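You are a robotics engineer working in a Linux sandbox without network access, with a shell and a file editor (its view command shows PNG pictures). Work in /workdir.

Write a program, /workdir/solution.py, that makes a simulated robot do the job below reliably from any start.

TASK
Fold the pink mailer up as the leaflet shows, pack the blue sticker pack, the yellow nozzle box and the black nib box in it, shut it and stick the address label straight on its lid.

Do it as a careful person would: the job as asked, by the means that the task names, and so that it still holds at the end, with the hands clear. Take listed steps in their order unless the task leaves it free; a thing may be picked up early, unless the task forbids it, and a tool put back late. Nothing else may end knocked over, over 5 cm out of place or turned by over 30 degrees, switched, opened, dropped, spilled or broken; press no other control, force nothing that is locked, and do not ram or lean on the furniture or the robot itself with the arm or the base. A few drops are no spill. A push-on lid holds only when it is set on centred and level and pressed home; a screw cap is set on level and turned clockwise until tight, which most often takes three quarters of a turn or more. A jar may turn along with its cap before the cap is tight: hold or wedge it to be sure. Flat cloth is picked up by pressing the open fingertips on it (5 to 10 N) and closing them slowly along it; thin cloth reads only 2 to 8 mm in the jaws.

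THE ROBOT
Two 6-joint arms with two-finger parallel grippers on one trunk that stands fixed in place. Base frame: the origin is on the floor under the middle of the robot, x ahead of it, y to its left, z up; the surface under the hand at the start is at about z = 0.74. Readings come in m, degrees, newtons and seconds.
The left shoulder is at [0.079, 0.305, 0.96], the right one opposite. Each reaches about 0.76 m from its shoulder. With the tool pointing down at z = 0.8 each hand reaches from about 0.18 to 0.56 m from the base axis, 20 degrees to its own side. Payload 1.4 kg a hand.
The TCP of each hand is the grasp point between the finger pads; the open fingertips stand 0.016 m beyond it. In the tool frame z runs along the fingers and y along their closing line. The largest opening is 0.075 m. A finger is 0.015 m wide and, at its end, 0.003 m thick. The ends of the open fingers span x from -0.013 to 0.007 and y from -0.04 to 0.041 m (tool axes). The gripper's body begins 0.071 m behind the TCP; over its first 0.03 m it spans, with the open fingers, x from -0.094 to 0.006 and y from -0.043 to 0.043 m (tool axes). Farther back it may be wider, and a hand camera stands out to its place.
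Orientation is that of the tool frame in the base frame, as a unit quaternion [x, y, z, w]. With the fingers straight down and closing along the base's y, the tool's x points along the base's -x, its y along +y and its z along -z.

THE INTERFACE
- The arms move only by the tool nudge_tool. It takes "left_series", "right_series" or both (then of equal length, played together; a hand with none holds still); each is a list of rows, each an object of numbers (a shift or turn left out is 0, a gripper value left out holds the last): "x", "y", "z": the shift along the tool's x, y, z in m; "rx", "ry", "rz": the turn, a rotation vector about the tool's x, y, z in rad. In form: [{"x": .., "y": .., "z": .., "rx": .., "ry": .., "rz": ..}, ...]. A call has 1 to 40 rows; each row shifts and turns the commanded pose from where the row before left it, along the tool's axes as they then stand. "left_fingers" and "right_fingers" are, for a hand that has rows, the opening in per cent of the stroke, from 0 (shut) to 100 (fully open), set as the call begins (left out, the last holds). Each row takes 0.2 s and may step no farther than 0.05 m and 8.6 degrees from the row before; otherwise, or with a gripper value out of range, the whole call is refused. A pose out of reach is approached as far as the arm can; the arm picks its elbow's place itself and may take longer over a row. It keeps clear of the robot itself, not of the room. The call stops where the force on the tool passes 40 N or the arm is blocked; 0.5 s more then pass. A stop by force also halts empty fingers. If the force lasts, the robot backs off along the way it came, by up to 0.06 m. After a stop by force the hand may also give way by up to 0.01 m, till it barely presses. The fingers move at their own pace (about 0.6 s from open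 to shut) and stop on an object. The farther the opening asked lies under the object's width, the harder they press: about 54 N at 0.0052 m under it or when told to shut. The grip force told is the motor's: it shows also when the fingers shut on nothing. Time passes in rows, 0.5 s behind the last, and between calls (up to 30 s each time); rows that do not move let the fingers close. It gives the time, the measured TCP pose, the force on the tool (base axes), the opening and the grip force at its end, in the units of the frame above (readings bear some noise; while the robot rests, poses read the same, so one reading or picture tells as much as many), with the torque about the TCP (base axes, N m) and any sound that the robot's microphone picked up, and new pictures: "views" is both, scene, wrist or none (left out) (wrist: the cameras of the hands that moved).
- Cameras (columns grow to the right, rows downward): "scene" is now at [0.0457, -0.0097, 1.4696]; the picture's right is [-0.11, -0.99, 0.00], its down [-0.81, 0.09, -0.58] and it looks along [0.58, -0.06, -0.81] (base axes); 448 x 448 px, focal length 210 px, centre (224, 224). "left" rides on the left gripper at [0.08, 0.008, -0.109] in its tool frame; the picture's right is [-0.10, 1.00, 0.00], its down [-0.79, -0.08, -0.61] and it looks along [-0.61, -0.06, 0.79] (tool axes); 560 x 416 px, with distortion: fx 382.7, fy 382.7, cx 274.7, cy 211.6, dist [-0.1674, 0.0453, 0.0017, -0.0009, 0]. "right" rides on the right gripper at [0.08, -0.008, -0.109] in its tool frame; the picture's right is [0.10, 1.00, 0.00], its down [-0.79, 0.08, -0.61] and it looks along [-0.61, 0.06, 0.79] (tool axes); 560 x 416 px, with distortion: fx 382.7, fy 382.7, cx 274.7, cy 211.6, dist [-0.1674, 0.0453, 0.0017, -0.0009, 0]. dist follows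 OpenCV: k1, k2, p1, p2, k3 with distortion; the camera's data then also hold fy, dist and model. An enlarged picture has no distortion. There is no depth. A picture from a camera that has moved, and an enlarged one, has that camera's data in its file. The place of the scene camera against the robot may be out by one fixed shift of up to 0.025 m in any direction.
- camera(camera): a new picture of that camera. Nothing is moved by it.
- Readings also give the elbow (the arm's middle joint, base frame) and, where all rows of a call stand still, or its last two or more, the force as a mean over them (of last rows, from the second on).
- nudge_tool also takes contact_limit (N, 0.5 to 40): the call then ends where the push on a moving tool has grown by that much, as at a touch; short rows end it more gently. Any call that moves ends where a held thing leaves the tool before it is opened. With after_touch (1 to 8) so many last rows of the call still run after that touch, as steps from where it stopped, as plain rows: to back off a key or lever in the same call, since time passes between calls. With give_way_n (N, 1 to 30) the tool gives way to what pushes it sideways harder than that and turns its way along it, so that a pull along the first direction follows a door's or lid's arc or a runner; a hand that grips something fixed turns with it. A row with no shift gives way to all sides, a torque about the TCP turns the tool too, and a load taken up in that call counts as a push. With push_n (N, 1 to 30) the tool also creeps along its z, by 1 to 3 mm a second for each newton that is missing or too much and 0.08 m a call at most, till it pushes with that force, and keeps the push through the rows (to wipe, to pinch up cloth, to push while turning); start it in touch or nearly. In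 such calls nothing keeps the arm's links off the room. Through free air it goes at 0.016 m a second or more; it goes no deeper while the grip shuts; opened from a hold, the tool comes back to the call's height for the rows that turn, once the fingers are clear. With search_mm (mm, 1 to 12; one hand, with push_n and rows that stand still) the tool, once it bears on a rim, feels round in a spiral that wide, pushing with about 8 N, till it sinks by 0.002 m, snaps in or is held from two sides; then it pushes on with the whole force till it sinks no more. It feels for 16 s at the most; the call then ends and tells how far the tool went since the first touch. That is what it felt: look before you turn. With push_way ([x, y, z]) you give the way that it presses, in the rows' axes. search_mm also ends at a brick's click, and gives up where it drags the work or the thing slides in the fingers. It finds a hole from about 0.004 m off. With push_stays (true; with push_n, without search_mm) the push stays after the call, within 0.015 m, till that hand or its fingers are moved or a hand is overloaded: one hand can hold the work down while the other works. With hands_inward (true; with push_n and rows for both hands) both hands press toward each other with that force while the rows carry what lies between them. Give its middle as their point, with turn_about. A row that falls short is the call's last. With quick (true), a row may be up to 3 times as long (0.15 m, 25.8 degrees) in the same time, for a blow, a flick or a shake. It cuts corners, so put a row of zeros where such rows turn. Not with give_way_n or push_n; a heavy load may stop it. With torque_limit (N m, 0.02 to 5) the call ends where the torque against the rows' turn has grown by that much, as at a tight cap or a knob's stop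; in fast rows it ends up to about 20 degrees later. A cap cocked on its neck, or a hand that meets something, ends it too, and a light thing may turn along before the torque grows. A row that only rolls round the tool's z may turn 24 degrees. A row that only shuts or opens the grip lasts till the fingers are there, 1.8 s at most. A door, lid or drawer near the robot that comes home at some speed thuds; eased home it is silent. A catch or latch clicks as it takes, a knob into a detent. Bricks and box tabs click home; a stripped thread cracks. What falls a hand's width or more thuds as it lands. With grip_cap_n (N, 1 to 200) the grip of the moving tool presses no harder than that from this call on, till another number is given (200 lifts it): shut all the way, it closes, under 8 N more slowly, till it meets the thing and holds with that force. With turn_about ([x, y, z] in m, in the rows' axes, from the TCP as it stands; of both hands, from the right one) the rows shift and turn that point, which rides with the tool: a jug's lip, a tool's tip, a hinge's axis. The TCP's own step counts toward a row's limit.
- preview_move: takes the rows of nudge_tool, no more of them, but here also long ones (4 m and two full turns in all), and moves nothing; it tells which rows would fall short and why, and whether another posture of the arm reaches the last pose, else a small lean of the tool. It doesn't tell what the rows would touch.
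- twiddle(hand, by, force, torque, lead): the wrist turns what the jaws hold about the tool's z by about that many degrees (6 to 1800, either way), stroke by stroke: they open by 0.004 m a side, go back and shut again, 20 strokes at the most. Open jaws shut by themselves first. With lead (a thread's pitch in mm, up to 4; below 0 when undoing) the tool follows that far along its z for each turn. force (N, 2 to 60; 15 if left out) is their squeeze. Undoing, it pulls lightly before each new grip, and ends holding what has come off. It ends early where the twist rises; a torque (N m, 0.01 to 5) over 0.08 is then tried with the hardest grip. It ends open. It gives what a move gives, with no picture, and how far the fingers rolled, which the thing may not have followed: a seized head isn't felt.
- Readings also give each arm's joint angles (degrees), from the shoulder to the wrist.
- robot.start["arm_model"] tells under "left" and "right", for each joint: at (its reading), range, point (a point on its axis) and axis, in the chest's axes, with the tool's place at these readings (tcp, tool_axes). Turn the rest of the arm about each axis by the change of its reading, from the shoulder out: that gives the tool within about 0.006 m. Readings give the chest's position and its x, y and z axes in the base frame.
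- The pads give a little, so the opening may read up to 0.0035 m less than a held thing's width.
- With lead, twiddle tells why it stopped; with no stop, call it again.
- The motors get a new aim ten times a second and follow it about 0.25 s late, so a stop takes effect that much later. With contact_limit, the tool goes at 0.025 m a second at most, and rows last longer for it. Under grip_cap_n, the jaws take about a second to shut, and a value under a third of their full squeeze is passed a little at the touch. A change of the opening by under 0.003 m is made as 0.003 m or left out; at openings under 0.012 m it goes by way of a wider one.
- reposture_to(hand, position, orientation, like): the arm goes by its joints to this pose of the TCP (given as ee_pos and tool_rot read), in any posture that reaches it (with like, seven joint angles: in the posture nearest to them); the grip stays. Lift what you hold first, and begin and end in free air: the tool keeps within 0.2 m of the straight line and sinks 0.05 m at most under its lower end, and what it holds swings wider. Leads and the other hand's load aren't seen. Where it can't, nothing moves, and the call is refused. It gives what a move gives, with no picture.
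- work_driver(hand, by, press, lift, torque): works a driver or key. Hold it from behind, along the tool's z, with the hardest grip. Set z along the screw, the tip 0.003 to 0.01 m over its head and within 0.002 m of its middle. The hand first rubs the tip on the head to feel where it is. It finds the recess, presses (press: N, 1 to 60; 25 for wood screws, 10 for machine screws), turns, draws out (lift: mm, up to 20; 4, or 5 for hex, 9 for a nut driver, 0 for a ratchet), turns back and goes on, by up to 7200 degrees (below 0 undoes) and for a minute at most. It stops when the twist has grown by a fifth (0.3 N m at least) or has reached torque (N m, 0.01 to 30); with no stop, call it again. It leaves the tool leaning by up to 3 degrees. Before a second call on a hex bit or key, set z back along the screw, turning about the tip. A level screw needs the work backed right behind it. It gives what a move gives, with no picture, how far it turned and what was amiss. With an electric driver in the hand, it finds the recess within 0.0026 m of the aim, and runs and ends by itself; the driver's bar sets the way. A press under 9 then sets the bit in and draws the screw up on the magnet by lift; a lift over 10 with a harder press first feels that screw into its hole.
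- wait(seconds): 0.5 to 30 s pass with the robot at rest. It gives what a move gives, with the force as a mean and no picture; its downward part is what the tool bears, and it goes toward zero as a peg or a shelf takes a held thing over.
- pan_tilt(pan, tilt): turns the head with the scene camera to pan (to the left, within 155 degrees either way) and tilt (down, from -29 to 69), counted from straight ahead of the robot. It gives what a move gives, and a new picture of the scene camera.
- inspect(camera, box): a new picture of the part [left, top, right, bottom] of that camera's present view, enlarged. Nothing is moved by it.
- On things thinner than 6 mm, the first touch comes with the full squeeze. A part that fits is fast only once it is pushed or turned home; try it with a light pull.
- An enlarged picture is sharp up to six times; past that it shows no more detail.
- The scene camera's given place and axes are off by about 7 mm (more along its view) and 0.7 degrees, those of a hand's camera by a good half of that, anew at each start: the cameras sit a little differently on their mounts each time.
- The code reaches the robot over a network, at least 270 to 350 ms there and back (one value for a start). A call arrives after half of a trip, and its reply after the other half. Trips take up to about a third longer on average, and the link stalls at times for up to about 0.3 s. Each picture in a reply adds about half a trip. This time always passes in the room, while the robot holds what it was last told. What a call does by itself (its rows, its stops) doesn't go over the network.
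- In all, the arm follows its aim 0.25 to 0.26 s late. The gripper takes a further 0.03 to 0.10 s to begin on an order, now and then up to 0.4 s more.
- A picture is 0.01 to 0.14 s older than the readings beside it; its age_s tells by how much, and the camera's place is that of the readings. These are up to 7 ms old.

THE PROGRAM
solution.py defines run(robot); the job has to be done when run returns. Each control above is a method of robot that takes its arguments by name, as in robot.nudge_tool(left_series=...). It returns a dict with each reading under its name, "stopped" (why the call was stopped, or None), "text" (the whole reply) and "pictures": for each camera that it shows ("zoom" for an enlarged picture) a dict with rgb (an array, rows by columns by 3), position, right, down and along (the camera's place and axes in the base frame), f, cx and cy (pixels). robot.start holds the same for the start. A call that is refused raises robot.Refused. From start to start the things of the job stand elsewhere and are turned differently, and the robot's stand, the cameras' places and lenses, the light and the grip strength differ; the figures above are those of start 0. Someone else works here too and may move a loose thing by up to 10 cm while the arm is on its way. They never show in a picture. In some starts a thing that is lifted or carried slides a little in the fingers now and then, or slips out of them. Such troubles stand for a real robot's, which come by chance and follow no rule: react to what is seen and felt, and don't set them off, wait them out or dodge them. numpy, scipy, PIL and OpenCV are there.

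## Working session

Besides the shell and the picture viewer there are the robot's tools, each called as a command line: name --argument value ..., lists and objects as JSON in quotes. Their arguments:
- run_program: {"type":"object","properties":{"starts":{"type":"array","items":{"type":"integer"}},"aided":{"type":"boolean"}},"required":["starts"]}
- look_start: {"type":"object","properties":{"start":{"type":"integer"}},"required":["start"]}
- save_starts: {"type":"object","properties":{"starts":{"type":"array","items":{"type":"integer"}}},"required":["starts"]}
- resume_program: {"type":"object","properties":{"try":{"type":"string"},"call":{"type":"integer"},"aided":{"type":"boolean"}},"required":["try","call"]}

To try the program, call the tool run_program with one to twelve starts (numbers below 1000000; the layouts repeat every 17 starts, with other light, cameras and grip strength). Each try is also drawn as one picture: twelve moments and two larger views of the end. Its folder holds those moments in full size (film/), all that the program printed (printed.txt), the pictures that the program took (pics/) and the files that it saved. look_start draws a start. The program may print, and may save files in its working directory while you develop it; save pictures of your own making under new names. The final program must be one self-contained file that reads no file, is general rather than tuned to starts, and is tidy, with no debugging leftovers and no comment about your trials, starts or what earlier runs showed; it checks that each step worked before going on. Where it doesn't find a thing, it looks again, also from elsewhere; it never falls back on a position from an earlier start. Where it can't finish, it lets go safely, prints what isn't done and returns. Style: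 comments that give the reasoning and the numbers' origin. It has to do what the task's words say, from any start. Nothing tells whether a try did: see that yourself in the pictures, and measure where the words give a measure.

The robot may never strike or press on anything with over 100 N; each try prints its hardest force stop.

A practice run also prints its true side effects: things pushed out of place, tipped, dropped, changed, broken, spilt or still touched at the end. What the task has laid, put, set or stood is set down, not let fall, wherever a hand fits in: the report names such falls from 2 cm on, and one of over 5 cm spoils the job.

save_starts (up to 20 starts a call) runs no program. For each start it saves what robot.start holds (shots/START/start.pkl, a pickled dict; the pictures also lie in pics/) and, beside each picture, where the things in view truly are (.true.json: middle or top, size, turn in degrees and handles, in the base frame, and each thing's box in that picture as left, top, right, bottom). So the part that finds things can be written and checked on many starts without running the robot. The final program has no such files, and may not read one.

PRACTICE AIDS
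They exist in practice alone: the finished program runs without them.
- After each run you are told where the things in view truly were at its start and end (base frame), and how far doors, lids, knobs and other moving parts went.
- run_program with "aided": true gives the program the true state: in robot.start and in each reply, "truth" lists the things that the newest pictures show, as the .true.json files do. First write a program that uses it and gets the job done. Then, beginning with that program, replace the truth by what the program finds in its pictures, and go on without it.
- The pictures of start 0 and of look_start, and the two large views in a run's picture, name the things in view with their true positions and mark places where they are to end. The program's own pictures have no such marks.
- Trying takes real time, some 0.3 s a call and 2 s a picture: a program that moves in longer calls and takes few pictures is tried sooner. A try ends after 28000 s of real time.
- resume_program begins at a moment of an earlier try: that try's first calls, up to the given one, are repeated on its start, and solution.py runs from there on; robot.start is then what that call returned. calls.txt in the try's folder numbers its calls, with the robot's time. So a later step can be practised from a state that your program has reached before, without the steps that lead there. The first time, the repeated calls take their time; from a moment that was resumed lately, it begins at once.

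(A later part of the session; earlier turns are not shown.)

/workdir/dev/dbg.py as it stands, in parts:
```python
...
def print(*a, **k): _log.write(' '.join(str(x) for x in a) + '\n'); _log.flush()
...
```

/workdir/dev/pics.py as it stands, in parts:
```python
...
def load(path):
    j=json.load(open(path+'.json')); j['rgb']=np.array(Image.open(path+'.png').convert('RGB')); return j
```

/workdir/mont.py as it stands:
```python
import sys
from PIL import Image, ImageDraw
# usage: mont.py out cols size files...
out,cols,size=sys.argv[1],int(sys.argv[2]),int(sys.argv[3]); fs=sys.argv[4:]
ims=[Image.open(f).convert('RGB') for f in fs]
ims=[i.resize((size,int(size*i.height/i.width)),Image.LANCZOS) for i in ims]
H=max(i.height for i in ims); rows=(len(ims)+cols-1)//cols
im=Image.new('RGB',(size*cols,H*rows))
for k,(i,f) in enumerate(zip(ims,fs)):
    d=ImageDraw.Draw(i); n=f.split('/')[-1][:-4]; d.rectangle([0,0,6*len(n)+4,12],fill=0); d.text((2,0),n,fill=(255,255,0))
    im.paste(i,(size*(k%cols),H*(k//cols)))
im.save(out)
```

View /tmp/a.png

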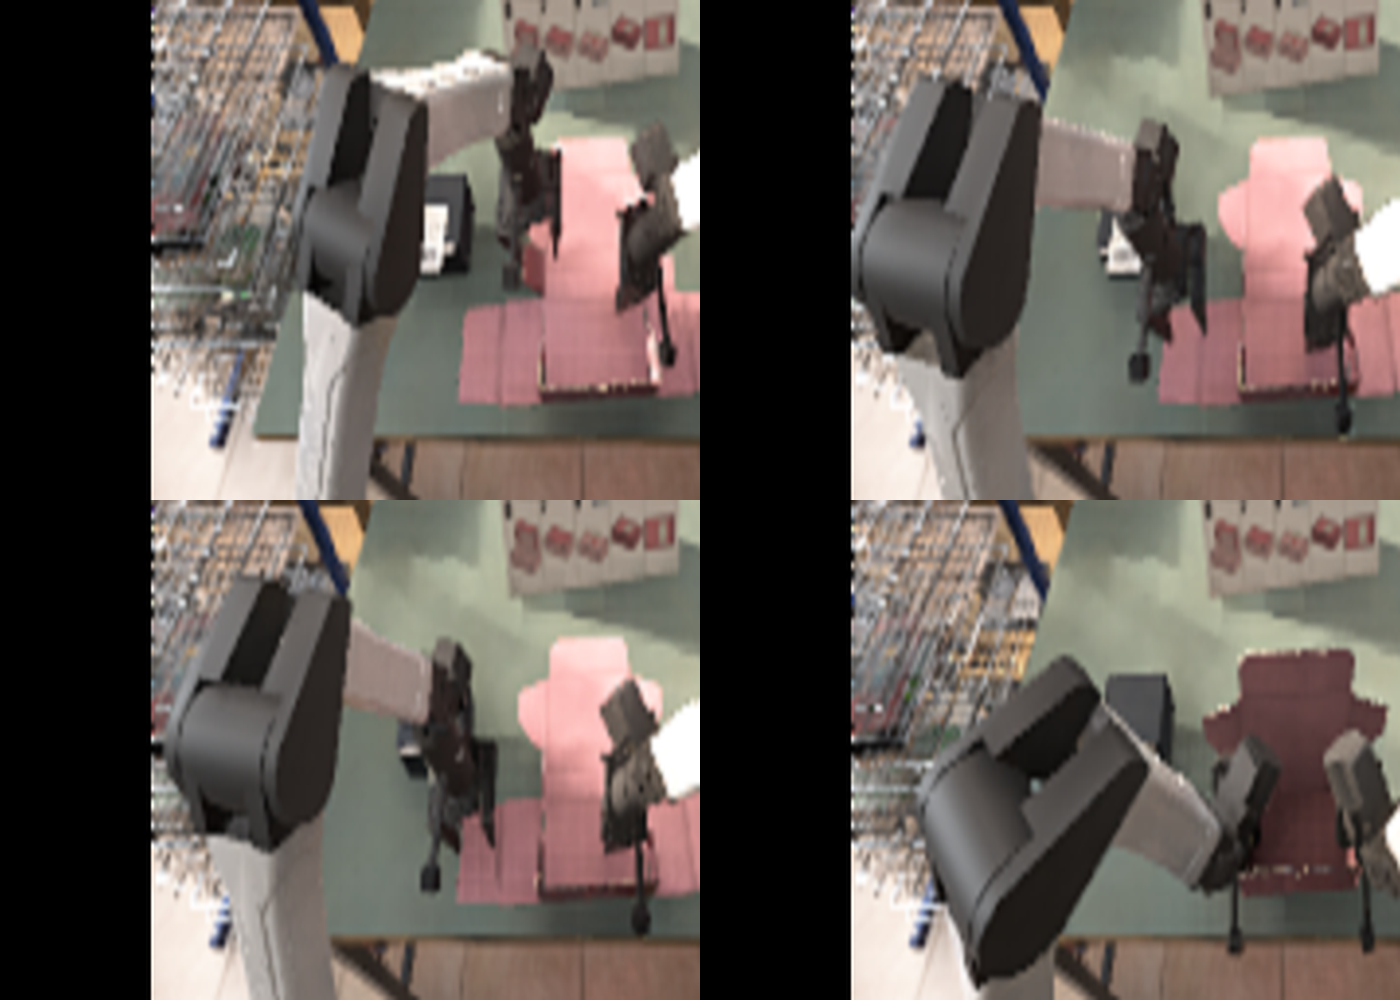

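```bash
cd /workdir && ls runs/078_start263/pics | sed -n 1,60p | tr '\n' ' '; ls shots | tr '\n' ' '; python3 - <<'E'
import json,glob
f=sorted(glob.glob('/workdir/shots/8/pics/*true.json'))
print(f)
for g in f:
    for t in json.load(open(g)):
        if isinstance(t,dict) and ('feeder' in t.get('name','') or 'label' in t.get('name','')): print(t)
E
cat src/b_mailer.py | head -70; cat src/i_label.py
```

```text
000_left.json 000_left.png 000_right.json 000_right.png 000_scene.json 000_scene.png 003_scene.json 003_scene.png 004_left.json 004_left.png 004_right.json 004_right.png 005_left.json 005_left.png 005_right.json 005_right.png 007_left.json 007_left.png 007_right.json 007_right.png 008_left.json 008_left.png 008_right.json 008_right.png 010_left.json 010_left.png 010_right.json 010_right.png 011_left.json 011_left.png 011_right.json 011_right.png 014_scene.json 014_scene.png 015_zoom.json 015_zoom.png 017_zoom.json 017_zoom.png 018_zoom.json 018_zoom.png 019_zoom.json 019_zoom.png 020_zoom.json 020_zoom.png 021_zoom.json 021_zoom.png 022_zoom.json 022_zoom.png 023_zoom.json 023_zoom.png 024_zoom.json 024_zoom.png 036_zoom.json 036_zoom.png 047_zoom.json 047_zoom.png 057_zoom.json 057_zoom.png 068_zoom.json 068_zoom.png 0 1 10 11 12 13 14 15 16 2 3 4 5 6 7 8 9 ['/workdir/shots/8/pics/000_left.true.json', '/workdir/shots/8/pics/000_right.true.json', '/workdir/shots/8/pics/000_scene.true.json']


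# The blank's die line, measured in pictures: for each panel its parent, its crease (a point and the
# way in which the panel runs out from it) and its outline. Side panels are given for the right side.
CARD = 3.0
MIDDLE_PANELS = {
    "floor": (None, None, None, [(-103, -64), (103, -64), (103, 64), (-103, 64)]),
    "front": ("floor", (0, -64), (0, -1), [(-100, -135), (100, -135), (100, -64), (-100, -64)]),
    "back": ("floor", (0, 64), (0, 1), [(-100, 64), (100, 64), (100, 135), (-100, 135)]),
    "lid": ("back", (0, 135), (0, 1), [(-92.5, 135), (92.5, 135), (92.5, 260), (-92.5, 260)]),
    "tuck": ("lid", (0, 260), (0, 1), [(-87.7, 260), (87.7, 260), (87.7, 305.5), (82, 319.6), (67.7, 325.5),
                                       (-67.7, 325.5), (-82, 319.6), (-87.7, 305.5)]),
}
SIDE_PANELS = {
    "front ear": ("front", (100, 0), (1, 0), [(100, -134), (135, -131), (159.5, -117), (159.5, -66), (100, -66)]),
    "back ear": ("back", (100, 0), (1, 0), [(100, 66), (159.5, 66), (159.5, 117), (135, 131), (100, 134)]),
    "outer": ("floor", (103, 0), (1, 0), [(103, -65), (174.3, -65), (174.3, 65), (103, 65)]),
    "top": ("outer", (174.3, 0), (1, 0), [(174.3, -61), (181, -61), (181, 61), (174.3, 61)]),
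    "inner": ("top", (181, 0), (1, 0), [(181, -61), (249.4, -58), (249.4, 58), (181, 61)]),
    "wing": ("lid", (92.5, 0), (1, 0), [(92.5, 136), (112, 141), (130, 154), (144, 171), (154.5, 190),
                                        (154.5, 232), (92.5, 253)]),
}


def panel_table():
    """Panels by name, or by (name, side): parent, crease point, crease axis, outline."""
    table = {}
    for side, panels in ((None, MIDDLE_PANELS), (LEFT, SIDE_PANELS), (RIGHT, SIDE_PANELS)):
        mirror = vec(side or 1, 1, 1)
        for name, (parent, point, way, outline) in panels.items():
            corners = np.column_stack([outline, np.zeros(len(outline))]) * mirror
            crease = (vec(*point, CARD / 2) * mirror, cross(vec(*way, 0) * mirror, Z)) if parent else (None, None)
            table[(name, side) if side else name] = ((parent, side) if parent in SIDE_PANELS else parent,
                                                     *crease, corners[::side or 1])
    return table


PANELS = panel_table()


def fold(angles):
    """Rotation and shift of each panel in the box frame when the creases stand at `angles`."""
    placed = {"floor": (np.eye(3), ZERO)}
    for key, (parent, point, axis, _) in PANELS.items():
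        if parent:
            rot, shift = placed[parent]
            bend = turn(axis, angles.get(key, 0.0))
            placed[key] = rot @ bend, shift + rot @ (point - bend @ point)
    return placed


def slabs(angles):
    """The corners of each panel's two faces in the box frame."""
    return {key: np.r_[PANELS[key][3], PANELS[key][3] + CARD * Z] @ rot.T + shift
            for key, (rot, shift) in fold(angles).items()}


LID_TOP = 74.0
LABEL_U = 18.0                          # the leaflet shows the label this far right of the lid's middle


def aside(skew):
    """A skewed hand takes the label near its corner, so that the broad part of the finger stands clear of it."""
    return min(18, 1.5 * skew)


class Labelling(Shutting):
    """Step 8 of the leaflet."""

    def label_grasp(self, label):
        """The hand's lean toward the robot and its skew against the label: the least that the wrist's roll allows."""
        arm = self.rig.arm[LEFT]
        for skew in range(0, 41, 2):
            for lean in (35, 29, 23, 18):
                pose = label.pose(vec(0, -33, 75), turn(Z, skew) @ tool(-U, (-V, lean)))
                # The wrist, 200 mm up the fingers, has to stay in front of the robot's mounting plate.
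                if pose.at(-184 * Z)[0] > 175 and arm.solve(pose, arm.home, 3)[1] < 1:
                    return lean, skew
        raise Failed("the label is out of reach")

    def peel_label(self):
        """One finger lifts the label's free end from below, then the other closes on it."""
        label = self.find_label()
        lean, skew = self.label_grasp(label)
        rot, wide = turn(Z, skew) @ tool(-U, (-V, lean)), min(OPEN, 31 / sin(lean))

        def at(v, z, gap):
            return label.pose(vec(aside(skew), v, z), rot, ZERO, finger(rot, -V, gap))

        def seen():
            frame, score = self.spot(*self.hand_views(), "white", LABEL, FEEDER, label, 20) if not MOCK else (label, 1.0 * (self.rig.arm[LEFT].gap > 9))
            self.found('address label', frame, score) #dbg
            return frame if score > 0.3 else None
        self.hop({LEFT: at(-45, 135, wide)}, 160, {LEFT: wide}, hold=1, views="wrist")
        label = seen()
        if label is None:
            return None
        self.rig.move(LEFT, at(-62, 100, wide), 20)
        # The upper finger passes 8 mm over the label. The lower one's slanting face stops 6 mm short of the label's end
        # and meets it going straight up: pushed along its length, the label would slide back onto the feeder.
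        low = FEEDER + 8 - wide * sin(lean)
        short = min(-37, -51 - (30 - aside(skew)) * sin(skew) + (FEEDER - low) * sin(lean) / cos(lean))
        self.rig.move(LEFT, [at(-55, low, wide), at(short, low, wide)], 6, hold=1)
        # The free third of the label bends up at the feeder's edge, 15 mm short of its middle, and stays flat itself.
        # Jaws that shut beside that plane jerk the whole arm over to it; so they shut on it, and slowly.
        v, z = -15 - 12 * sin(lean), FEEDER + 12 * cos(lean) + 2
        self.rig.move(LEFT, [at(-37, 70, wide), at(-34, 81, wide), at(v, z, wide)], 4, hold=1)
        for gap in np.linspace(wide, 0, 1 + int(wide / 13))[1:]:
            self.rig.move(LEFT, at(v, z, gap), gap=gap, hold=3, grip_cap_n=6)
        print('   soft', label.local(self.rig.arm[LEFT].here().place), v, z, self.rig.arm[LEFT].gap, self.rig.arm[LEFT].force, self.rig.reply['left_gripper_force']) #dbg
        for cap in (15, 200):
            self.rig.grip(LEFT, 0, grip_cap_n=cap)
        print('   hard', label.local(self.rig.arm[LEFT].here().place), self.rig.arm[LEFT].gap, self.rig.arm[LEFT].force, self.rig.reply['left_gripper_force']) #dbg
        self.rig.move(LEFT, at(-15, 120, 0), 5)
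        self.rig.move(LEFT, at(-10, 175, 0), 8, hold=1, views="wrist")
        self.st('peeled', LEFT); self.goods('address label') #dbg
        return None if seen() else skew

    def stick_label(self, skew):
        """The label hangs straight from the fingers. Its far end lands first and the rest is rolled down behind it."""
        # A label that was taken askew keeps three quarters of the skew in the fingers.
        rot, thumb = turn(Z, 0.77 * skew) @ tool(-U, (-V, 35)), tool(turn(Z, -20) @ U, (U, 43), (V, 15))

        def holding(v, z, gap=0):
            return self.at((LABEL_U + aside(skew), v, LID_TOP + z), rot, ZERO, finger(rot, -V, gap))

        def dab(v, z, force=0, u=LABEL_U):
            return self.at((u, v, LID_TOP + z), thumb, -force * Z, TIP + 6 * U)
        self.rig.go({LEFT: self.way_to(LEFT, holding(6, 92), 175), RIGHT: [dab(0, 55, 0, 200)] * 3}, gaps={RIGHT: 0})
        self.rig.move(LEFT, holding(6, 59), 6, hold=2)
        self.rig.move(LEFT, [holding(v, z) for v, z in ((-7, 43), (-15, 31), (-20, 17), (-22, 10))], 5, hold=1)
        self.st('laid', LEFT); self.goods('address label') #dbg
        # The glue clings to the lower finger, so the other hand keeps the lid down and the box in place meanwhile.
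        self.rig.move(RIGHT, [dab(45, 30, 0, 110), dab(45, 12, 0, 82)], 30)
        self.rig.move(RIGHT, [dab(45, 0, 0, 82), dab(45, 0, 14, 82)], 6, hold=1)
        self.st('held', LEFT, RIGHT); self.goods('address label') #dbg
        self.rig.move(LEFT, holding(-23, 11, 16), gap=16, hold=2)
        self.insist(LEFT, holding(-62, 12, 16), 5)
        self.st('open', LEFT, RIGHT); self.goods('address label') #dbg
        self.rig.move(LEFT, [holding(-62, 35, 16), self.at((-200, -30, 170), rot)], 25)
        self.st('left', RIGHT); self.goods('address label') #dbg
        self.rig.move(RIGHT, [dab(45, 0, 0, 82), dab(45, 12, 0, 82)]
                      + [dab(v, z, force) for v in range(36, -37, -12) for z, force in ((10, 0), (0, 9), (10, 0))], 8)
        self.rig.move(RIGHT, dab(-36, 70))
        self.st('stuck', RIGHT); self.goods('address label') #dbg

    def label_lid(self):
        for _ in range(4):
            skew = self.peel_label()
            if skew is not None:
                break
            self.rig.grip(LEFT, 40)
        else:
            raise Failed("the label does not come off the feeder")
        self.glance()
        self.stick_label(skew)
        self.look("lid")
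        if MOCK: return #dbg
        wanted = Frame(*self.box.world(LABEL_U * U)[:2], self.box.yaw)
        label, score = self.spot(self.view, "white", LABEL, LID_TOP, wanted, 25)
        self.found('address label', label, score) #dbg
        if score < 0.4 or abs(label.yaw - self.box.yaw) > 8:
            raise Failed("the label is not straight on the lid")
```

```bash
cd /workdir && python3 - <<'E'
import json,glob
d=json.load(open('/workdir/shots/8/pics/000_scene.true.json'))
print(type(d), list(d)[:5] if isinstance(d,dict) else d[:2])
s=json.dumps(d); 
import re
for m in re.finditer('feeder|address',s): print(s[max(0,m.start()-20):m.start()+260]); print()
E
ls runs/078_start263/pics/*zoom.png | tr '\n' ' ' | sed 's#runs/078_start263/pics/##g'; python3 mont.py /tmp/a.png 3 450 runs/078_start263/v_{09,10,11,12,13,14}_look.png; cat dev/pics.py | head -30
```

```text
<class 'dict'> ['time_s', 'things']
6, 246]}, {"name": "address label", "centre": [0.472, 0.309, 0.815], "size": [0.06, 0.09, 0.0], "yaw": -88.0, "tilt": 0, "foot_top_z": [0.814, 0.816]}, {"name": "pink mailer front wall", "centre": [0.351, -0.01, 0.741], "moves": "turns", "axis": [0.55, 0.83, 0.0], "pivot": [0.381

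015_zoom.png 017_zoom.png 018_zoom.png 019_zoom.png 020_zoom.png 021_zoom.png 022_zoom.png 023_zoom.png 024_zoom.png 036_zoom.png 047_zoom.png 057_zoom.png 068_zoom.png 086_zoom.png 100_zoom.png 113_zoom.png 133_zoom.png 153_zoom.png 173_zoom.png 194_zoom.png 219_zoom.png 238_zoom.png 256_zoom.png 316_zoom.png 317_zoom.png 318_zoom.png 325_zoom.png 332_zoom.png 333_zoom.png 334_zoom.png 341_zoom.png 348_zoom.png 349_zoom.png 350_zoom.png 357_zoom.png 363_zoom.png 377_zoom.png 391_zoom.png 401_zoom.png 416_zoom.png 417_zoom.png 418_zoom.png 419_zoom.png 420_zoom.png 426_zoom.png 427_zoom.png 428_zoom.png 429_zoom.png 435_zoom.png 436_zoom.png 437_zoom.png 438_zoom.png 444_zoom.png 445_zoom.png 446_zoom.png 447_zoom.png 453_zoom.png 454_zoom.png 455_zoom.png 456_zoom.png 462_zoom.png 463_zoom.png 464_zoom.png 465_zoom.png 471_zoom.png 472_zoom.png 473_zoom.png 474_zoom.png # load a clean run's picture as the program gets it
import json, numpy as np
from PIL import Image
def load(path):
    j=json.load(open(path+'.json')); j['rgb']=np.array(Image.open(path+'.png').convert('RGB')); return j
```

View /tmp/a.png

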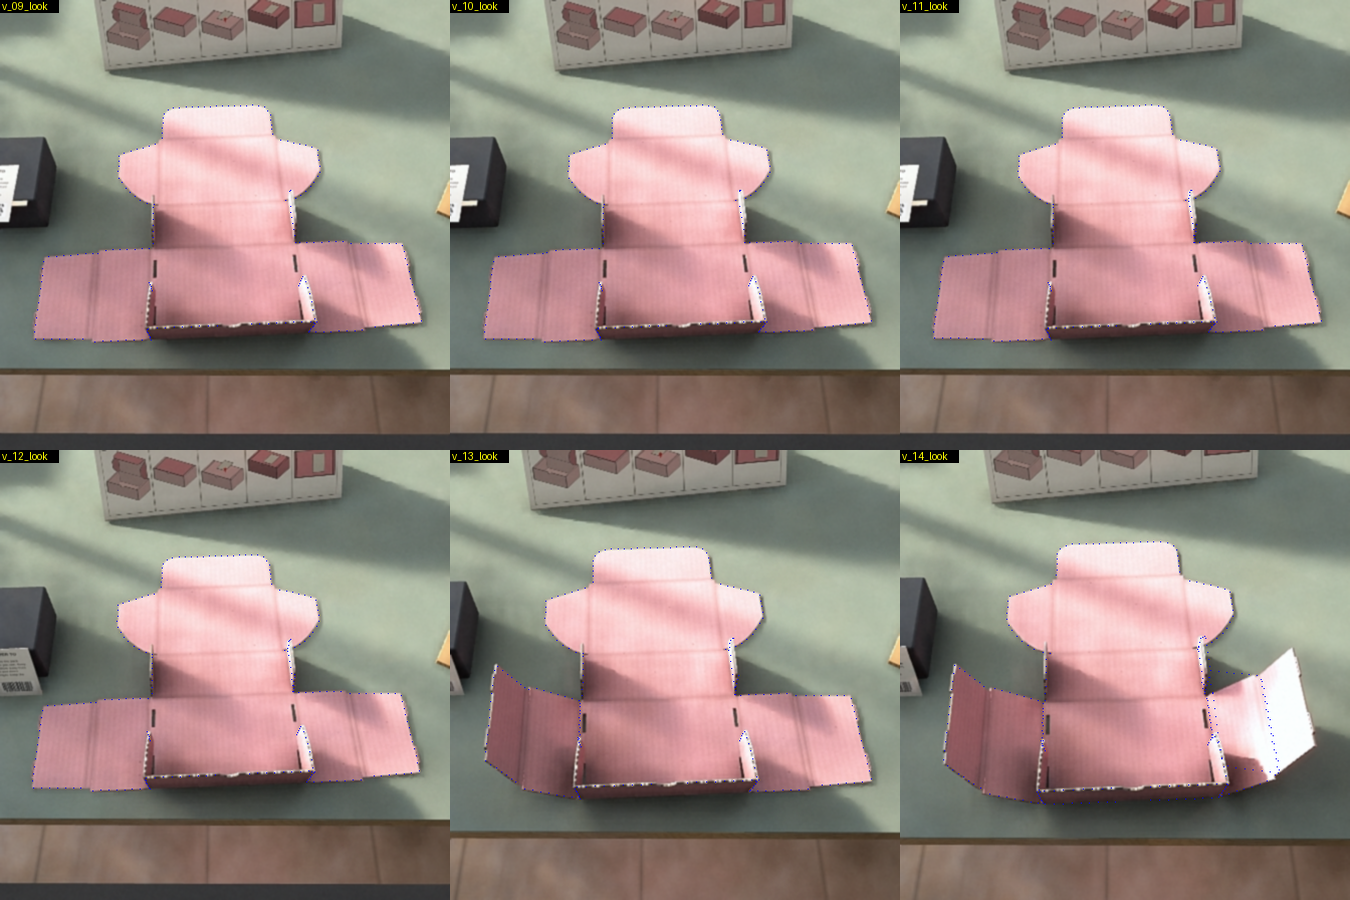

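```bash
cd /workdir && cat dev/mock.py; cat dev/mockall.sh; cat dev/x5.py; cat src/e_seeing.py
```

```text
# offline check of solution.py: reach, joint margins, hand-hand / hand-mailer / table distances
import sys,os,pickle,numpy as np
sys.path.insert(0,'/workdir/dev'); sys.path.insert(0,'/workdir')
os.environ['MOCK']=sys.argv[1]
import solution as S, col
from scipy.spatial.transform import Rotation as Rot
class FK:
    def __init__(s,a): s.a=a
    def fk(s,q,full): p,R,P,A=s.a.chain(q); return (p+s.a.shift)/1000,R,(P+s.a.shift)/1000,A
TRUNK=[col.cyl((0,0,-700),(0,0,700),45),col.box((-50,140),(-420,420),(140,162))]
class Mock:
    class Refused(Exception): pass
    def __init__(s):
        s.start=pickle.load(open(f'/workdir/shots/{int(sys.argv[1])%17}/start.pkl','rb')); s.start['truth']=[]; s.angles={}; s.job=None; s.last=dict(s.start,pictures={},text=''); s.reset(); s.t=0; s.gap={-1:75,1:75}; s.buf=[]
    def reset(s): s.m={}
    def note(s,k,v,w):
        if v<s.m.get(k,(1e9,))[0]: s.m[k]=(v,w)
    def nudge_tool(s,**k):
        rig=s.job.rig; cur=dict(getattr(s,'q',{sd:a.seed for sd,a in rig.arm.items()})); n=0
        for sd,a in rig.arm.items():
            if a.name+'_fingers' in k: s.gap[sd]=k[a.name+'_fingers']*.75
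            n=max(n,len(k.get(a.name+'_series',[])))
        s.t+=0.2*n+0.85; moving={b[0] for b in s.buf}
        sl={n:s.job.box.world(v) for n,v in S.slabs(s.angles).items()}
        for i,(sd,q,miss) in enumerate(s.buf):
            cur[sd]=q; a=rig.arm[sd]; qq=q-a.offsets; mg=np.degrees(np.minimum(qq-a.low,a.high-qq)); s.note('joint',mg.min(),f'{a.name[0]}{mg.argmin()+1}'); s.note('-miss',-miss,a.name[0])
            if (i+1)%len(moving): continue
            P={d:col.arm_parts(FK(rig.arm[d]),cur[d],s.gap[d]) for d in cur}
            def near(k,A,B,lab):
                for x,u in A.items():
                    for y,v in B.items():
                        if (np.maximum(u.min(0)-v.max(0),v.min(0)-u.max(0))).max()<45: s.note(k,col.dist(u,v),f'{lab}{x}/{y}')
            near('arms',P[-1],P[1],'')
            for d in moving:
                big={x:v for x,v in P[d].items() if x[0]!='f' or x=='fore'}; h=S.NAME[d][0]+':'
                near('card',big,sl,h); near('plates',{x:v for x,v in P[d].items() if x in('f+b','f-b')},sl,h)
                near('trunk',{x:v for x,v in P[d].items() if x!='upper'},dict(enumerate(TRUNK)),h)
                for x,v in P[d].items():
                    if x not in('f+a','f-a'): s.note('table',v[:,2].min(),h+x)
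        s.buf=[]; s.q=cur
        for sd,a in rig.arm.items():
            q=cur[sd]-a.offsets; p,R=a.chain(q)[:2]; s.last[a.name+'_ee_pos']=(p+S.TABLE)/1000; s.last[a.name+'_tool_rot']=Rot.from_matrix(R).as_quat()
            s.last[a.name+'_joint angles']=np.insert(np.degrees(q),2,0); s.last[a.name+'_finger_gap']=max(s.gap[sd],2.5)/1000
        s.last['t']=s.t; return dict(s.last)
    def preview_move(s,**k): return {'text':'every row is in reach'}
    def reposture_to(s,**k): return dict(s.last)
    def wait(s,seconds): s.t+=seconds; return dict(s.last)
    def report(s,tag):
        lim={'joint':5,'-miss':-.5,'arms':42,'card':10,'plates':1,'trunk':25,'table':8}
        if os.environ.get('Q'): lim={'joint':-5,'-miss':-3,'arms':33,'card':-1 if tag!='look' else 5,'plates':-1 if tag!='look' else 1,'trunk':20,'table':8}
        o=[f'{k}={v:.0f}({w})' for k,(v,w) in s.m.items() if v<lim[k]]
        if o and o!=getattr(s,'o',0): print(' ',tag,*o)
        s.o=o
        s.reset()
M=Mock(); order=S.Arm.order
def spy(self,pose):
    r=order(self,pose); M.buf.append((-1 if self.name=='left' else 1,self.seed,self.miss)); return r
S.Arm.order=spy
if len(sys.argv)>2: S.MOCK_BOX=[float(x) for x in sys.argv[2].split(',')]
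S.run(M); print('time',round(M.t))
for a in "0 366,-52,0" "1 366,2,0" "2 366,-70,-4" "3 366,-40,0" "4 406,-10,0" "5 366,-82,0" "6 366,-178,-8" "7 366,-112,0" "8 366,-76,0" "9 370,-76,0" "10 366,-52,-4" "11 366,56,4" "12 366,-4,-4" "13 366,-28,0" "14 366,2,0" "15 366,-94,0" "16 366,-142,0"; do echo $a; done | xargs -P2 -L1 bash -c 'Q=1 python3 dev/mock.py $0 $1 > /tmp/mock_$0.txt 2>&1'
for n in $(seq 0 16); do echo "-- $n: $(awk '/^  /{printf "[%s]%s;",h,$0; next} /FAILED|Error/{print} {h=$(NF-1)" "$NF}' /tmp/mock_$n.txt)"; done
class DJob(Job,Dbg):
    def __init__(s,robot):
        spy=Spy(robot); s.setup(spy); Job.__init__(s,spy); s.hint({})
        if MOCK: s.use_prior(); s.box=Frame(*MOCK_BOX); s.find_mailer=s.park
STOP=os.environ.get('STOP') or 'xx'
def run(robot):
    j=DJob(robot); done=j.restore()
    try:
        for name,f in j.steps():
            if done:
                if name==done: done=None
                continue
            if MOCK: print(name)
            f(); j.mark(name)
            if STOP in name: break
    except Failed as e: print('FAILED',e)
    except Exception:
        import traceback; print(traceback.format_exc())
    j.spy.dump()


# Length, width and height of each thing, as measured in pictures.
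GOODS = {"blue sticker pack": (85, 52, 16), "yellow nozzle box": (75, 48, 16), "black nib box": (70, 40, 16)}
LABEL = (90, 60, 0)
BOARD, FEEDER = 8.0, 75.0               # the heights at which the goods and the label lie
# From where the hands picture the blank: the fingertips' place, the camera's swing, the lean forward and outward.
POSTURES = ((130, 70, 170, 0, 5, 10), (110, 110, 130, 0, 35, 12), (140, -20, 125, 0, 0, 28),
            (100, 20, 150, 45, 18, 18), (90, -20, 125, 90, 5, 30), (105, -40, 190, 80, 12, 12))


class Seeing(Hands):
    """Finding the things, and keeping track of them."""

    def hand_views(self):
        return [HandView(self.rig.reply["pictures"][arm.name], arm)
                for arm in self.rig.arm.values() if arm.name in self.rig.reply["pictures"]]

    def scene_view(self, points=None, margin=0.0):
        """The head camera's picture, enlarged around `points`, and corrected once the camera is calibrated."""
        if points is None:
            view = View(self.rig.robot.camera(camera="scene")["pictures"]["scene"])
        else:
            pixels = self.scene.project(np.concatenate([points + margin * way for way in (U, -U, V, -V)]))[0]
            middle, half = (pixels.min(0) + pixels.max(0)) / 2, max(38, np.ptp(pixels, axis=0).max() / 2 + 4)
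            size = np.array(self.scene.light.shape[::-1] * 2)
            window = np.r_[middle - half, middle + half].clip(0, size).astype(int).tolist()
            view = View(self.rig.robot.inspect(camera="scene", box=window)["pictures"]["zoom"])
        view.shift_by(self.scene_error, view.place)
        return view

    def park(self):
        """Both hands up and out to the sides, where they hide nothing from the head camera."""
        poses = {s: Pose(vec(240, -s * 525, 230), tool(-U, (s * V - U, 12))) for s in NAME}
        away = {s: pose for s, pose in poses.items()
                if np.linalg.norm(self.rig.arm[s].aim.at(TIP) - pose.place) > 30 or s in self.rig.adrift}
        if away:
            self.hop(away, 120)

    def looks(self, points, margin):
        """Pictures of a place, for as long as more are wanted: from the head, then from each hand."""
        self.park()
        yield self.scene_view(points, margin)
        middle = points.mean(0)
        for side in sorted(NAME, key=lambda s: s * middle[1]):
            # A hand's camera looks 37 degrees ahead of its fingers.
            place = vec(np.clip(middle[0] - 110, 250, 380), -side * np.clip(-side * middle[1], 0, 480), 300)
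            self.hop({side: Pose(place, tool(-U))}, 300, {side: OPEN}, hold=1, views="wrist")
            views = self.hand_views()
            self.park()
            yield from views

    def find_mailer(self):
        self.rig.go({s: arm.aim.moved() for s, arm in self.rig.arm.items()}, gaps={LEFT: OPEN, RIGHT: OPEN})
        self.park()
        for pan in (0, 25, -25):
            self.scene = View(self.rig.robot.pan_tilt(pan=pan, tilt=57)["pictures"]["scene"])
            self.box = find_blank(self.scene)
            if self.box:
                return
        raise Failed("the flat mailer is not to be seen")

    def calibrate_arms(self):
        """Picture the blank from postures like those of the work to come, and fit the errors of arms and head."""
        for _ in range(3):
            stand = Frame(np.clip(self.box.origin[0], 350, 400), np.clip(self.box.origin[1], -90, 90), 0)
            views = []
            for u, v, z, swing, forward, outward in POSTURES:
                rot = {s: tool(turn(Z, s * swing) @ -V, (-V, forward), (s * U, outward)) for s in NAME}
                self.rig.go({s: stand.pose(vec(s * u, v, z), rot[s]) for s in NAME}, hold=2, views="wrist")
                views += self.hand_views()
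            self.park()
            if MOCK: return #dbg
            before, self.scene = self.box, self.scene_view()
            self.box = find_blank(self.scene) or before
            # The pictures only fit together if nobody has moved the blank meanwhile.
            if np.linalg.norm(self.box.origin - before.origin) < 12 and abs(wrap(self.box.yaw - before.yaw)) < 6:
                break
        self.box, errors = calibrate(list(self.rig.arm.values()), views, self.box)
        print('cal', np.array([e for _, e in errors]), *[f'\n  {np.degrees(a.offsets)} {a.shift} {a.mount[:3]}' for a in self.rig.arm.values()]) #dbg
        for arm in self.rig.arm.values():
            arm.rebase()
        blank = Mailer(self.box, {})
        view = self.scene_view(blank.corners(), 30)
        place, rot = view.place, view.rot
        view.shift_by(np.r_[self.box.origin - match_outline(blank, [view], 50, 3).box.origin, ZERO], place)
        fit_mailer(blank, [view], (15, 0.012), reach=(12, 8, 5, 3, 2), backed_too=False)
        self.scene_error = np.r_[view.place - place, unspin(view.rot @ rot.T)]
        self.scene.shift_by(self.scene_error, self.scene.place)
        self.set_gauge() #dbg

    def survey(self):
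        self.find_mailer()
        self.calibrate_arms()
        self.table = find_table(self.scene) if not MOCK else (vec(200, -650), vec(1000, 650))
        self.find_label()
        for name in GOODS:
            self.find_thing(name)

    def look(self, *creases):
        """Measure where the mailer stands, and the angles of the creases that were worked on."""
        if MOCK: self.park(); self.hint(self.angles); return self.st('look') #dbg
        choices = {crease: range(0, 111, 5) for crease in creases}
        best = (Mailer(self.box, self.angles), 0.0)
        for shift, swing in ((25, 10), (120, 40), (25, 10)):
            guess = Mailer(best[0].box, self.angles)
            for view in self.looks(guess.corners(), shift):
                fitted = track(match_outline(guess, [view], shift, swing), view, choices)
                best = fitted if fitted[1] > best[1] else best
                if shift < 100 or best[1] > 0.3:
                    break
            # In a close view half of the edges or more are found when the fit is right, and a fifth when it is wrong.
            if best[1] > 0.4 and shift < 100:
                break
        self.seen(*best, creases, view) #dbg
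        if best[1] < 0.25:
            raise Failed("the mailer is not to be seen")
        self.box, self.angles, self.view = best[0].box, best[0].angles, view

    def glance(self):
        """Check, with the hands where they are, that the mailer has not been moved; look properly if it has."""
        if MOCK: return #dbg
        guess = Mailer(self.box, self.angles)
        mailer, share = track(guess, self.scene_view(guess.corners(), 25), {})
        print('    glance', self.box.local(mailer.box.origin)[:2], round(mailer.box.yaw - self.box.yaw, 1), round(share, 2)) #dbg
        if share < 0.35 or np.linalg.norm(mailer.box.origin - self.box.origin) > 4:
            self.look()

    def spot(self, view, colour, size, base, near, span):
        """A closer fit of a block that has been seen at about `near`."""
        return find_block(view, colour, size, base, near.origin - span, near.origin + span,
                          near.yaw + np.arange(-9, 10, 1.0), 1.0)

    def behind_hands(self, view, height):
        """Circles (middle, radius) on a level plane, in which a picture shows a gripper or next to one."""
        tools = [view.tool] if isinstance(view, HandView) else [arm.reading for arm in self.rig.arm.values()]
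        parts = [place + rot @ vec(x, y, z) for place, rot in tools for y in (-30, 30)
                 for x, z in ((0, 5), (-20, -30), (-15, -75), (-60, -55), (-75, -95))]
        scales = [(view.place[2] - height) / max(30, view.place[2] - part[2]) for part in parts]
        return [(view.place + scale * (part - view.place), 25 + 20 * scale) for part, scale in zip(parts, scales)]

    def search(self, name, colour, size, base, yaws, least):
        """Look for a thing around where it was last seen, then all over the table."""
        table = self.table[0] + 20, vec(750, self.table[1][1] - 20)
        # A thing may have been moved by 100 mm. Goods that have not been seen yet lie within 200 mm of the others.
        known = [frame.origin[:2] for key, frame in self.places.items() if {key, name} <= set(GOODS)]
        known, span = ([self.places[name].origin[:2]], 130) if name in self.places else (known, 200)
        regions = [np.clip(np.mean(known, 0) + vec([-span], [span]), *table)] if known else []
        # The feeder and the hands are as black as the nib box. The feeder's middle lies 38 mm behind the label's.
        feeder = [(self.places["address label"].world(38 * V), 150)] if name in GOODS else []
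        for low, high in regions + [table]:
            for view in self.looks(np.c_[[low, high, (low[0], high[1]), (high[0], low[1])], np.zeros(4)], 40):
                wrong = feeder + self.behind_hands(view, base + size[2])
                for _ in range(3):
                    frame = find_block(view, colour, size, base, low, high, yaws, 2.5, wrong)[0]
                    close = view if isinstance(view, HandView) else self.scene_view(frame.origin[None] + base * Z, 90)
                    frame = find_block(close, colour, size, base, frame.origin - 28, frame.origin + 28, yaws, 2.0)[0]
                    frame, score = self.spot(close, colour, size, base, frame, 6)
                    self.found(name, frame, score) #dbg
                    if score > least:
                        self.places[name] = frame
                        return frame, close
                    wrong.append((frame.origin, 60))
        raise Failed(f"the {name} is not to be seen")

    def find_thing(self, name):
        """One of the goods, and the height of what it lies on."""
        if MOCK: self.park(); c, y = things.place(START % 17, name); self.places.setdefault(name, Frame(c[0], c[1], y)); return self.places[name], 8 #dbg
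        colour, size = name.split()[0], GOODS[name]
        thing, view = self.search(name, colour, size, BOARD, range(0, 180, 6), 0.38)
        beside = thing.world([(s * (size[1] / 2 + 14), v, 0) for s in NAME for v in (-25, 0, 25)])
        around = view.sample(view.pink, view.project(beside)[0])
        if (around < GREEN).mean() > 0.6 or (around > 2 * PINK).mean() > 0.6:
            return self.spot(view, colour, size, 0.0, thing, 12)[0], 0.0
        return thing, BOARD

    def find_label(self):
        if MOCK: self.park(); c, y = things.place(START % 17, 'address label'); self.places['address label'] = Frame(c[0], c[1], y + 90); return self.places['address label'] #dbg
        return self.search("address label", "white", LABEL, FEEDER, range(-78, 79, 6), 0.43)[0]
```

```bash
cd /workdir && python3 - <<'E'
import json,glob
for n in range(17):
    T={}
    for g in glob.glob(f'/workdir/shots/{n}/pics/*true.json'):
        for t in json.load(open(g))['things']: T.setdefault(t['name'],t)
    def f(k):
        t=T.get(k); 
        return '-' if t is None else f"{[round(1000*c) for c in t['centre'][:2]]} y{t.get('yaw')}"
    print(n,'label',f('address label'),'feeder',f('label feeder'),T.get('label feeder',{}).get('size'),'board',f('order goods board'),'blank',f('pink mailer'))
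E
grep -h "^station" runs/0[5-7]*/log.txt | wc -l; for d in runs/0[5-7]*; do [ -f $d/log.txt ] && grep -q ^station $d/log.txt && echo "$d $(( ${d##*start} % 17 )) $(grep -h ^station $d/log.txt | tr -s ' ' | head -1)"; done | sort -k2n; ls dev
```

```text
0 label [432, 340] y-102.0 feeder [469, 331] y-102.0 [0.12, 0.118, 0.075] board [459, -447] y165.0 blank [367, -44] y-120.0
1 label [408, 443] y-78.0 feeder - None board - blank [328, 81] y-114.0
2 label [311, 296] y-73.0 feeder - None board - blank [381, -48] y-55.0
3 label [389, 346] y-85.0 feeder - None board - blank [352, -58] y-109.0
4 label [535, 368] y-86.0 feeder - None board [513, -386] y16.0 blank [465, 8] y-58.0
5 label [353, 298] y-78.0 feeder [390, 306] y-78.0 [0.12, 0.118, 0.075] board [557, -517] y-114.0 blank [411, -52] y-107.0
6 label [352, 213] y-103.0 feeder - None board [400, -515] y98.0 blank [387, -163] y-116.0
7 label [404, 274] y-82.0 feeder [442, 279] y-82.0 [0.12, 0.118, 0.075] board - blank [413, -44] y-105.0
8 label [472, 309] y-88.0 feeder - None board [483, -454] y150.0 blank [434, -65] y-124.0
9 label [372, 330] y-106.0 feeder [409, 319] y-106.0 [0.12, 0.118, 0.075] board [521, -464] y-101.0 blank [432, -23] y-64.0
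10 label [456, 353] y-124.0 feeder - None board [405, -391] y125.0 blank [387, 51] y-78.0
11 label [469, 410] y-61.0 feeder - None board [361, -365] y14.0 blank [403, 120] y-89.0
12 label [473, 385] y-118.0 feeder [507, 368] y-118.0 [0.12, 0.118, 0.075] board [416, -396] y-5.0 blank [398, 26] y-108.0
13 label [352, 356] y-90.0 feeder [390, 356] y-90.0 [0.12, 0.118, 0.075] board [414, -384] y103.0 blank [394, 25] y-138.0
14 label [474, 411] y-117.0 feeder [508, 394] y-117.0 [0.12, 0.118, 0.075] board [549, -402] y63.0 blank [415, 64] y-97.0
15 label [374, 286] y-66.0 feeder [409, 301] y-66.0 [0.12, 0.118, 0.075] board [455, -504] y-50.0 blank [388, -54] y-129.0
16 label [437, 241] y-81.0 feeder [475, 247] y-81.0 [0.12, 0.118, 0.075] board [521, -556] y-37.0 blank [396, -112] y-76.0
22
runs/077_start255 0 station (array([ 212., -660.]), array([1008., 592.])) [366. -52. 0.] 0
runs/063_start35 1 station (array([ 180., -552.]), array([964., 712.])) [366. 2. 0.] 0
runs/067_start35 1 station (array([ 180., -556.]), array([964., 708.])) [366. 2. 0.] 0
runs/074_start257 2 station (array([ 184., -700.]), array([964., 552.])) [370. -70. 0.] 0
runs/068_start21 4 station (array([ 308., -588.]), array([1112., 660.])) [390. 2. 0.] 0
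runs/070_start209 5 station (array([ 212., -704.]), array([1036., 564.])) [366. -82. 0.] 0
runs/071_start226 5 station (array([ 212., -704.]), array([1024., 552.])) [366. -82. 0.] 0
runs/068_start23 6 station (array([ 176., -752.]), array([944., 496.])) [ 366. -172. 0.] 4
runs/078_start261 6 station (array([ 180., -748.]), array([948., 496.])) [ 366. -172. 0.] 4
runs/055_start7 7 station (array([ 272., -700.]), array([1068., 552.])) [ 366. -106. 0.] 0
runs/076_start246 8 station (array([ 272., -664.]), array([1072., 592.])) [366. -16. 0.] 4
runs/078_start263 8 station (array([ 272., -664.]), array([1072., 588.])) [366. -16. 0.] 4
runs/055_start9 9 station (array([ 200., -636.]), array([988., 604.])) [366. -64. 0.] 0
runs/063_start60 9 station (array([ 196., -636.]), array([996., 616.])) [366. -58. 0.] 0
runs/067_start27 10 station (array([ 220., -596.]), array([1028., 664.])) [374. -40. 0.] 0
runs/073_start249 11 station (array([ 216., -552.]), array([1028., 708.])) [370. 50. 0.] 0
runs/076_start250 12 station (array([ 216., -608.]), array([1028., 652.])) [370. -4. 0.] -4
runs/070_start201 14 station (array([ 264., -600.]), array([1060., 652.])) [366. 2. 0.] 0
runs/071_start218 14 station (array([ 264., -604.]), array([1052., 640.])) [366. 2. 0.] 0
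runs/074_start253 15 station (array([ 216., -688.]), array([1004., 548.])) [370. -82. 0.] 0
runs/073_start254 16 station (array([ 216., -760.]), array([996., 488.])) [ 370. -142. 0.] 0
runs/077_start271 16 station (array([ 210., -752.]), array([1000., 496.])) [ 366. -142. 0.] 0
__pycache__
a.py
cal.py
cal2.py
calls.py
cl.py
col.py
col2.py
cpl.py
cs.py
dbg.py
e1.py
e2.py
e3.py
e4.py
e5.py
e6.py
e7.py
e8.py
e9.py
g0.py
g1.py
g2.py
g3.py
g4.py
g5.py
h_lid_050.py
ik.py
kin.py
lab.py
lab2.py
lay.py
lay2.py
ld.py
lib.py
lib0.py
lib1.py
lib2.py
lv.py
mock.py
mockall.sh
ov.py
p1.py
p2.py
p3.py
p4.py
pd.py
pics.py
prim.py
q.py
q1.py
q2.py
q3.py
q4.py
q5.py
q6.py
q7.py
q8.py
q9.py
qq.py
rect.py
replay.py
src_053
stiff.py
sum.sh
t1.py
t2.py
t201.py
t3.py
t4.py
tab.py
things.py
tips.py
tr.py
tr2.py
u.sh
wl.py
x1.py
x2.py
x3.py
x4.py
x5.py
x6.py
x7.py
x8.py
zb.py
```

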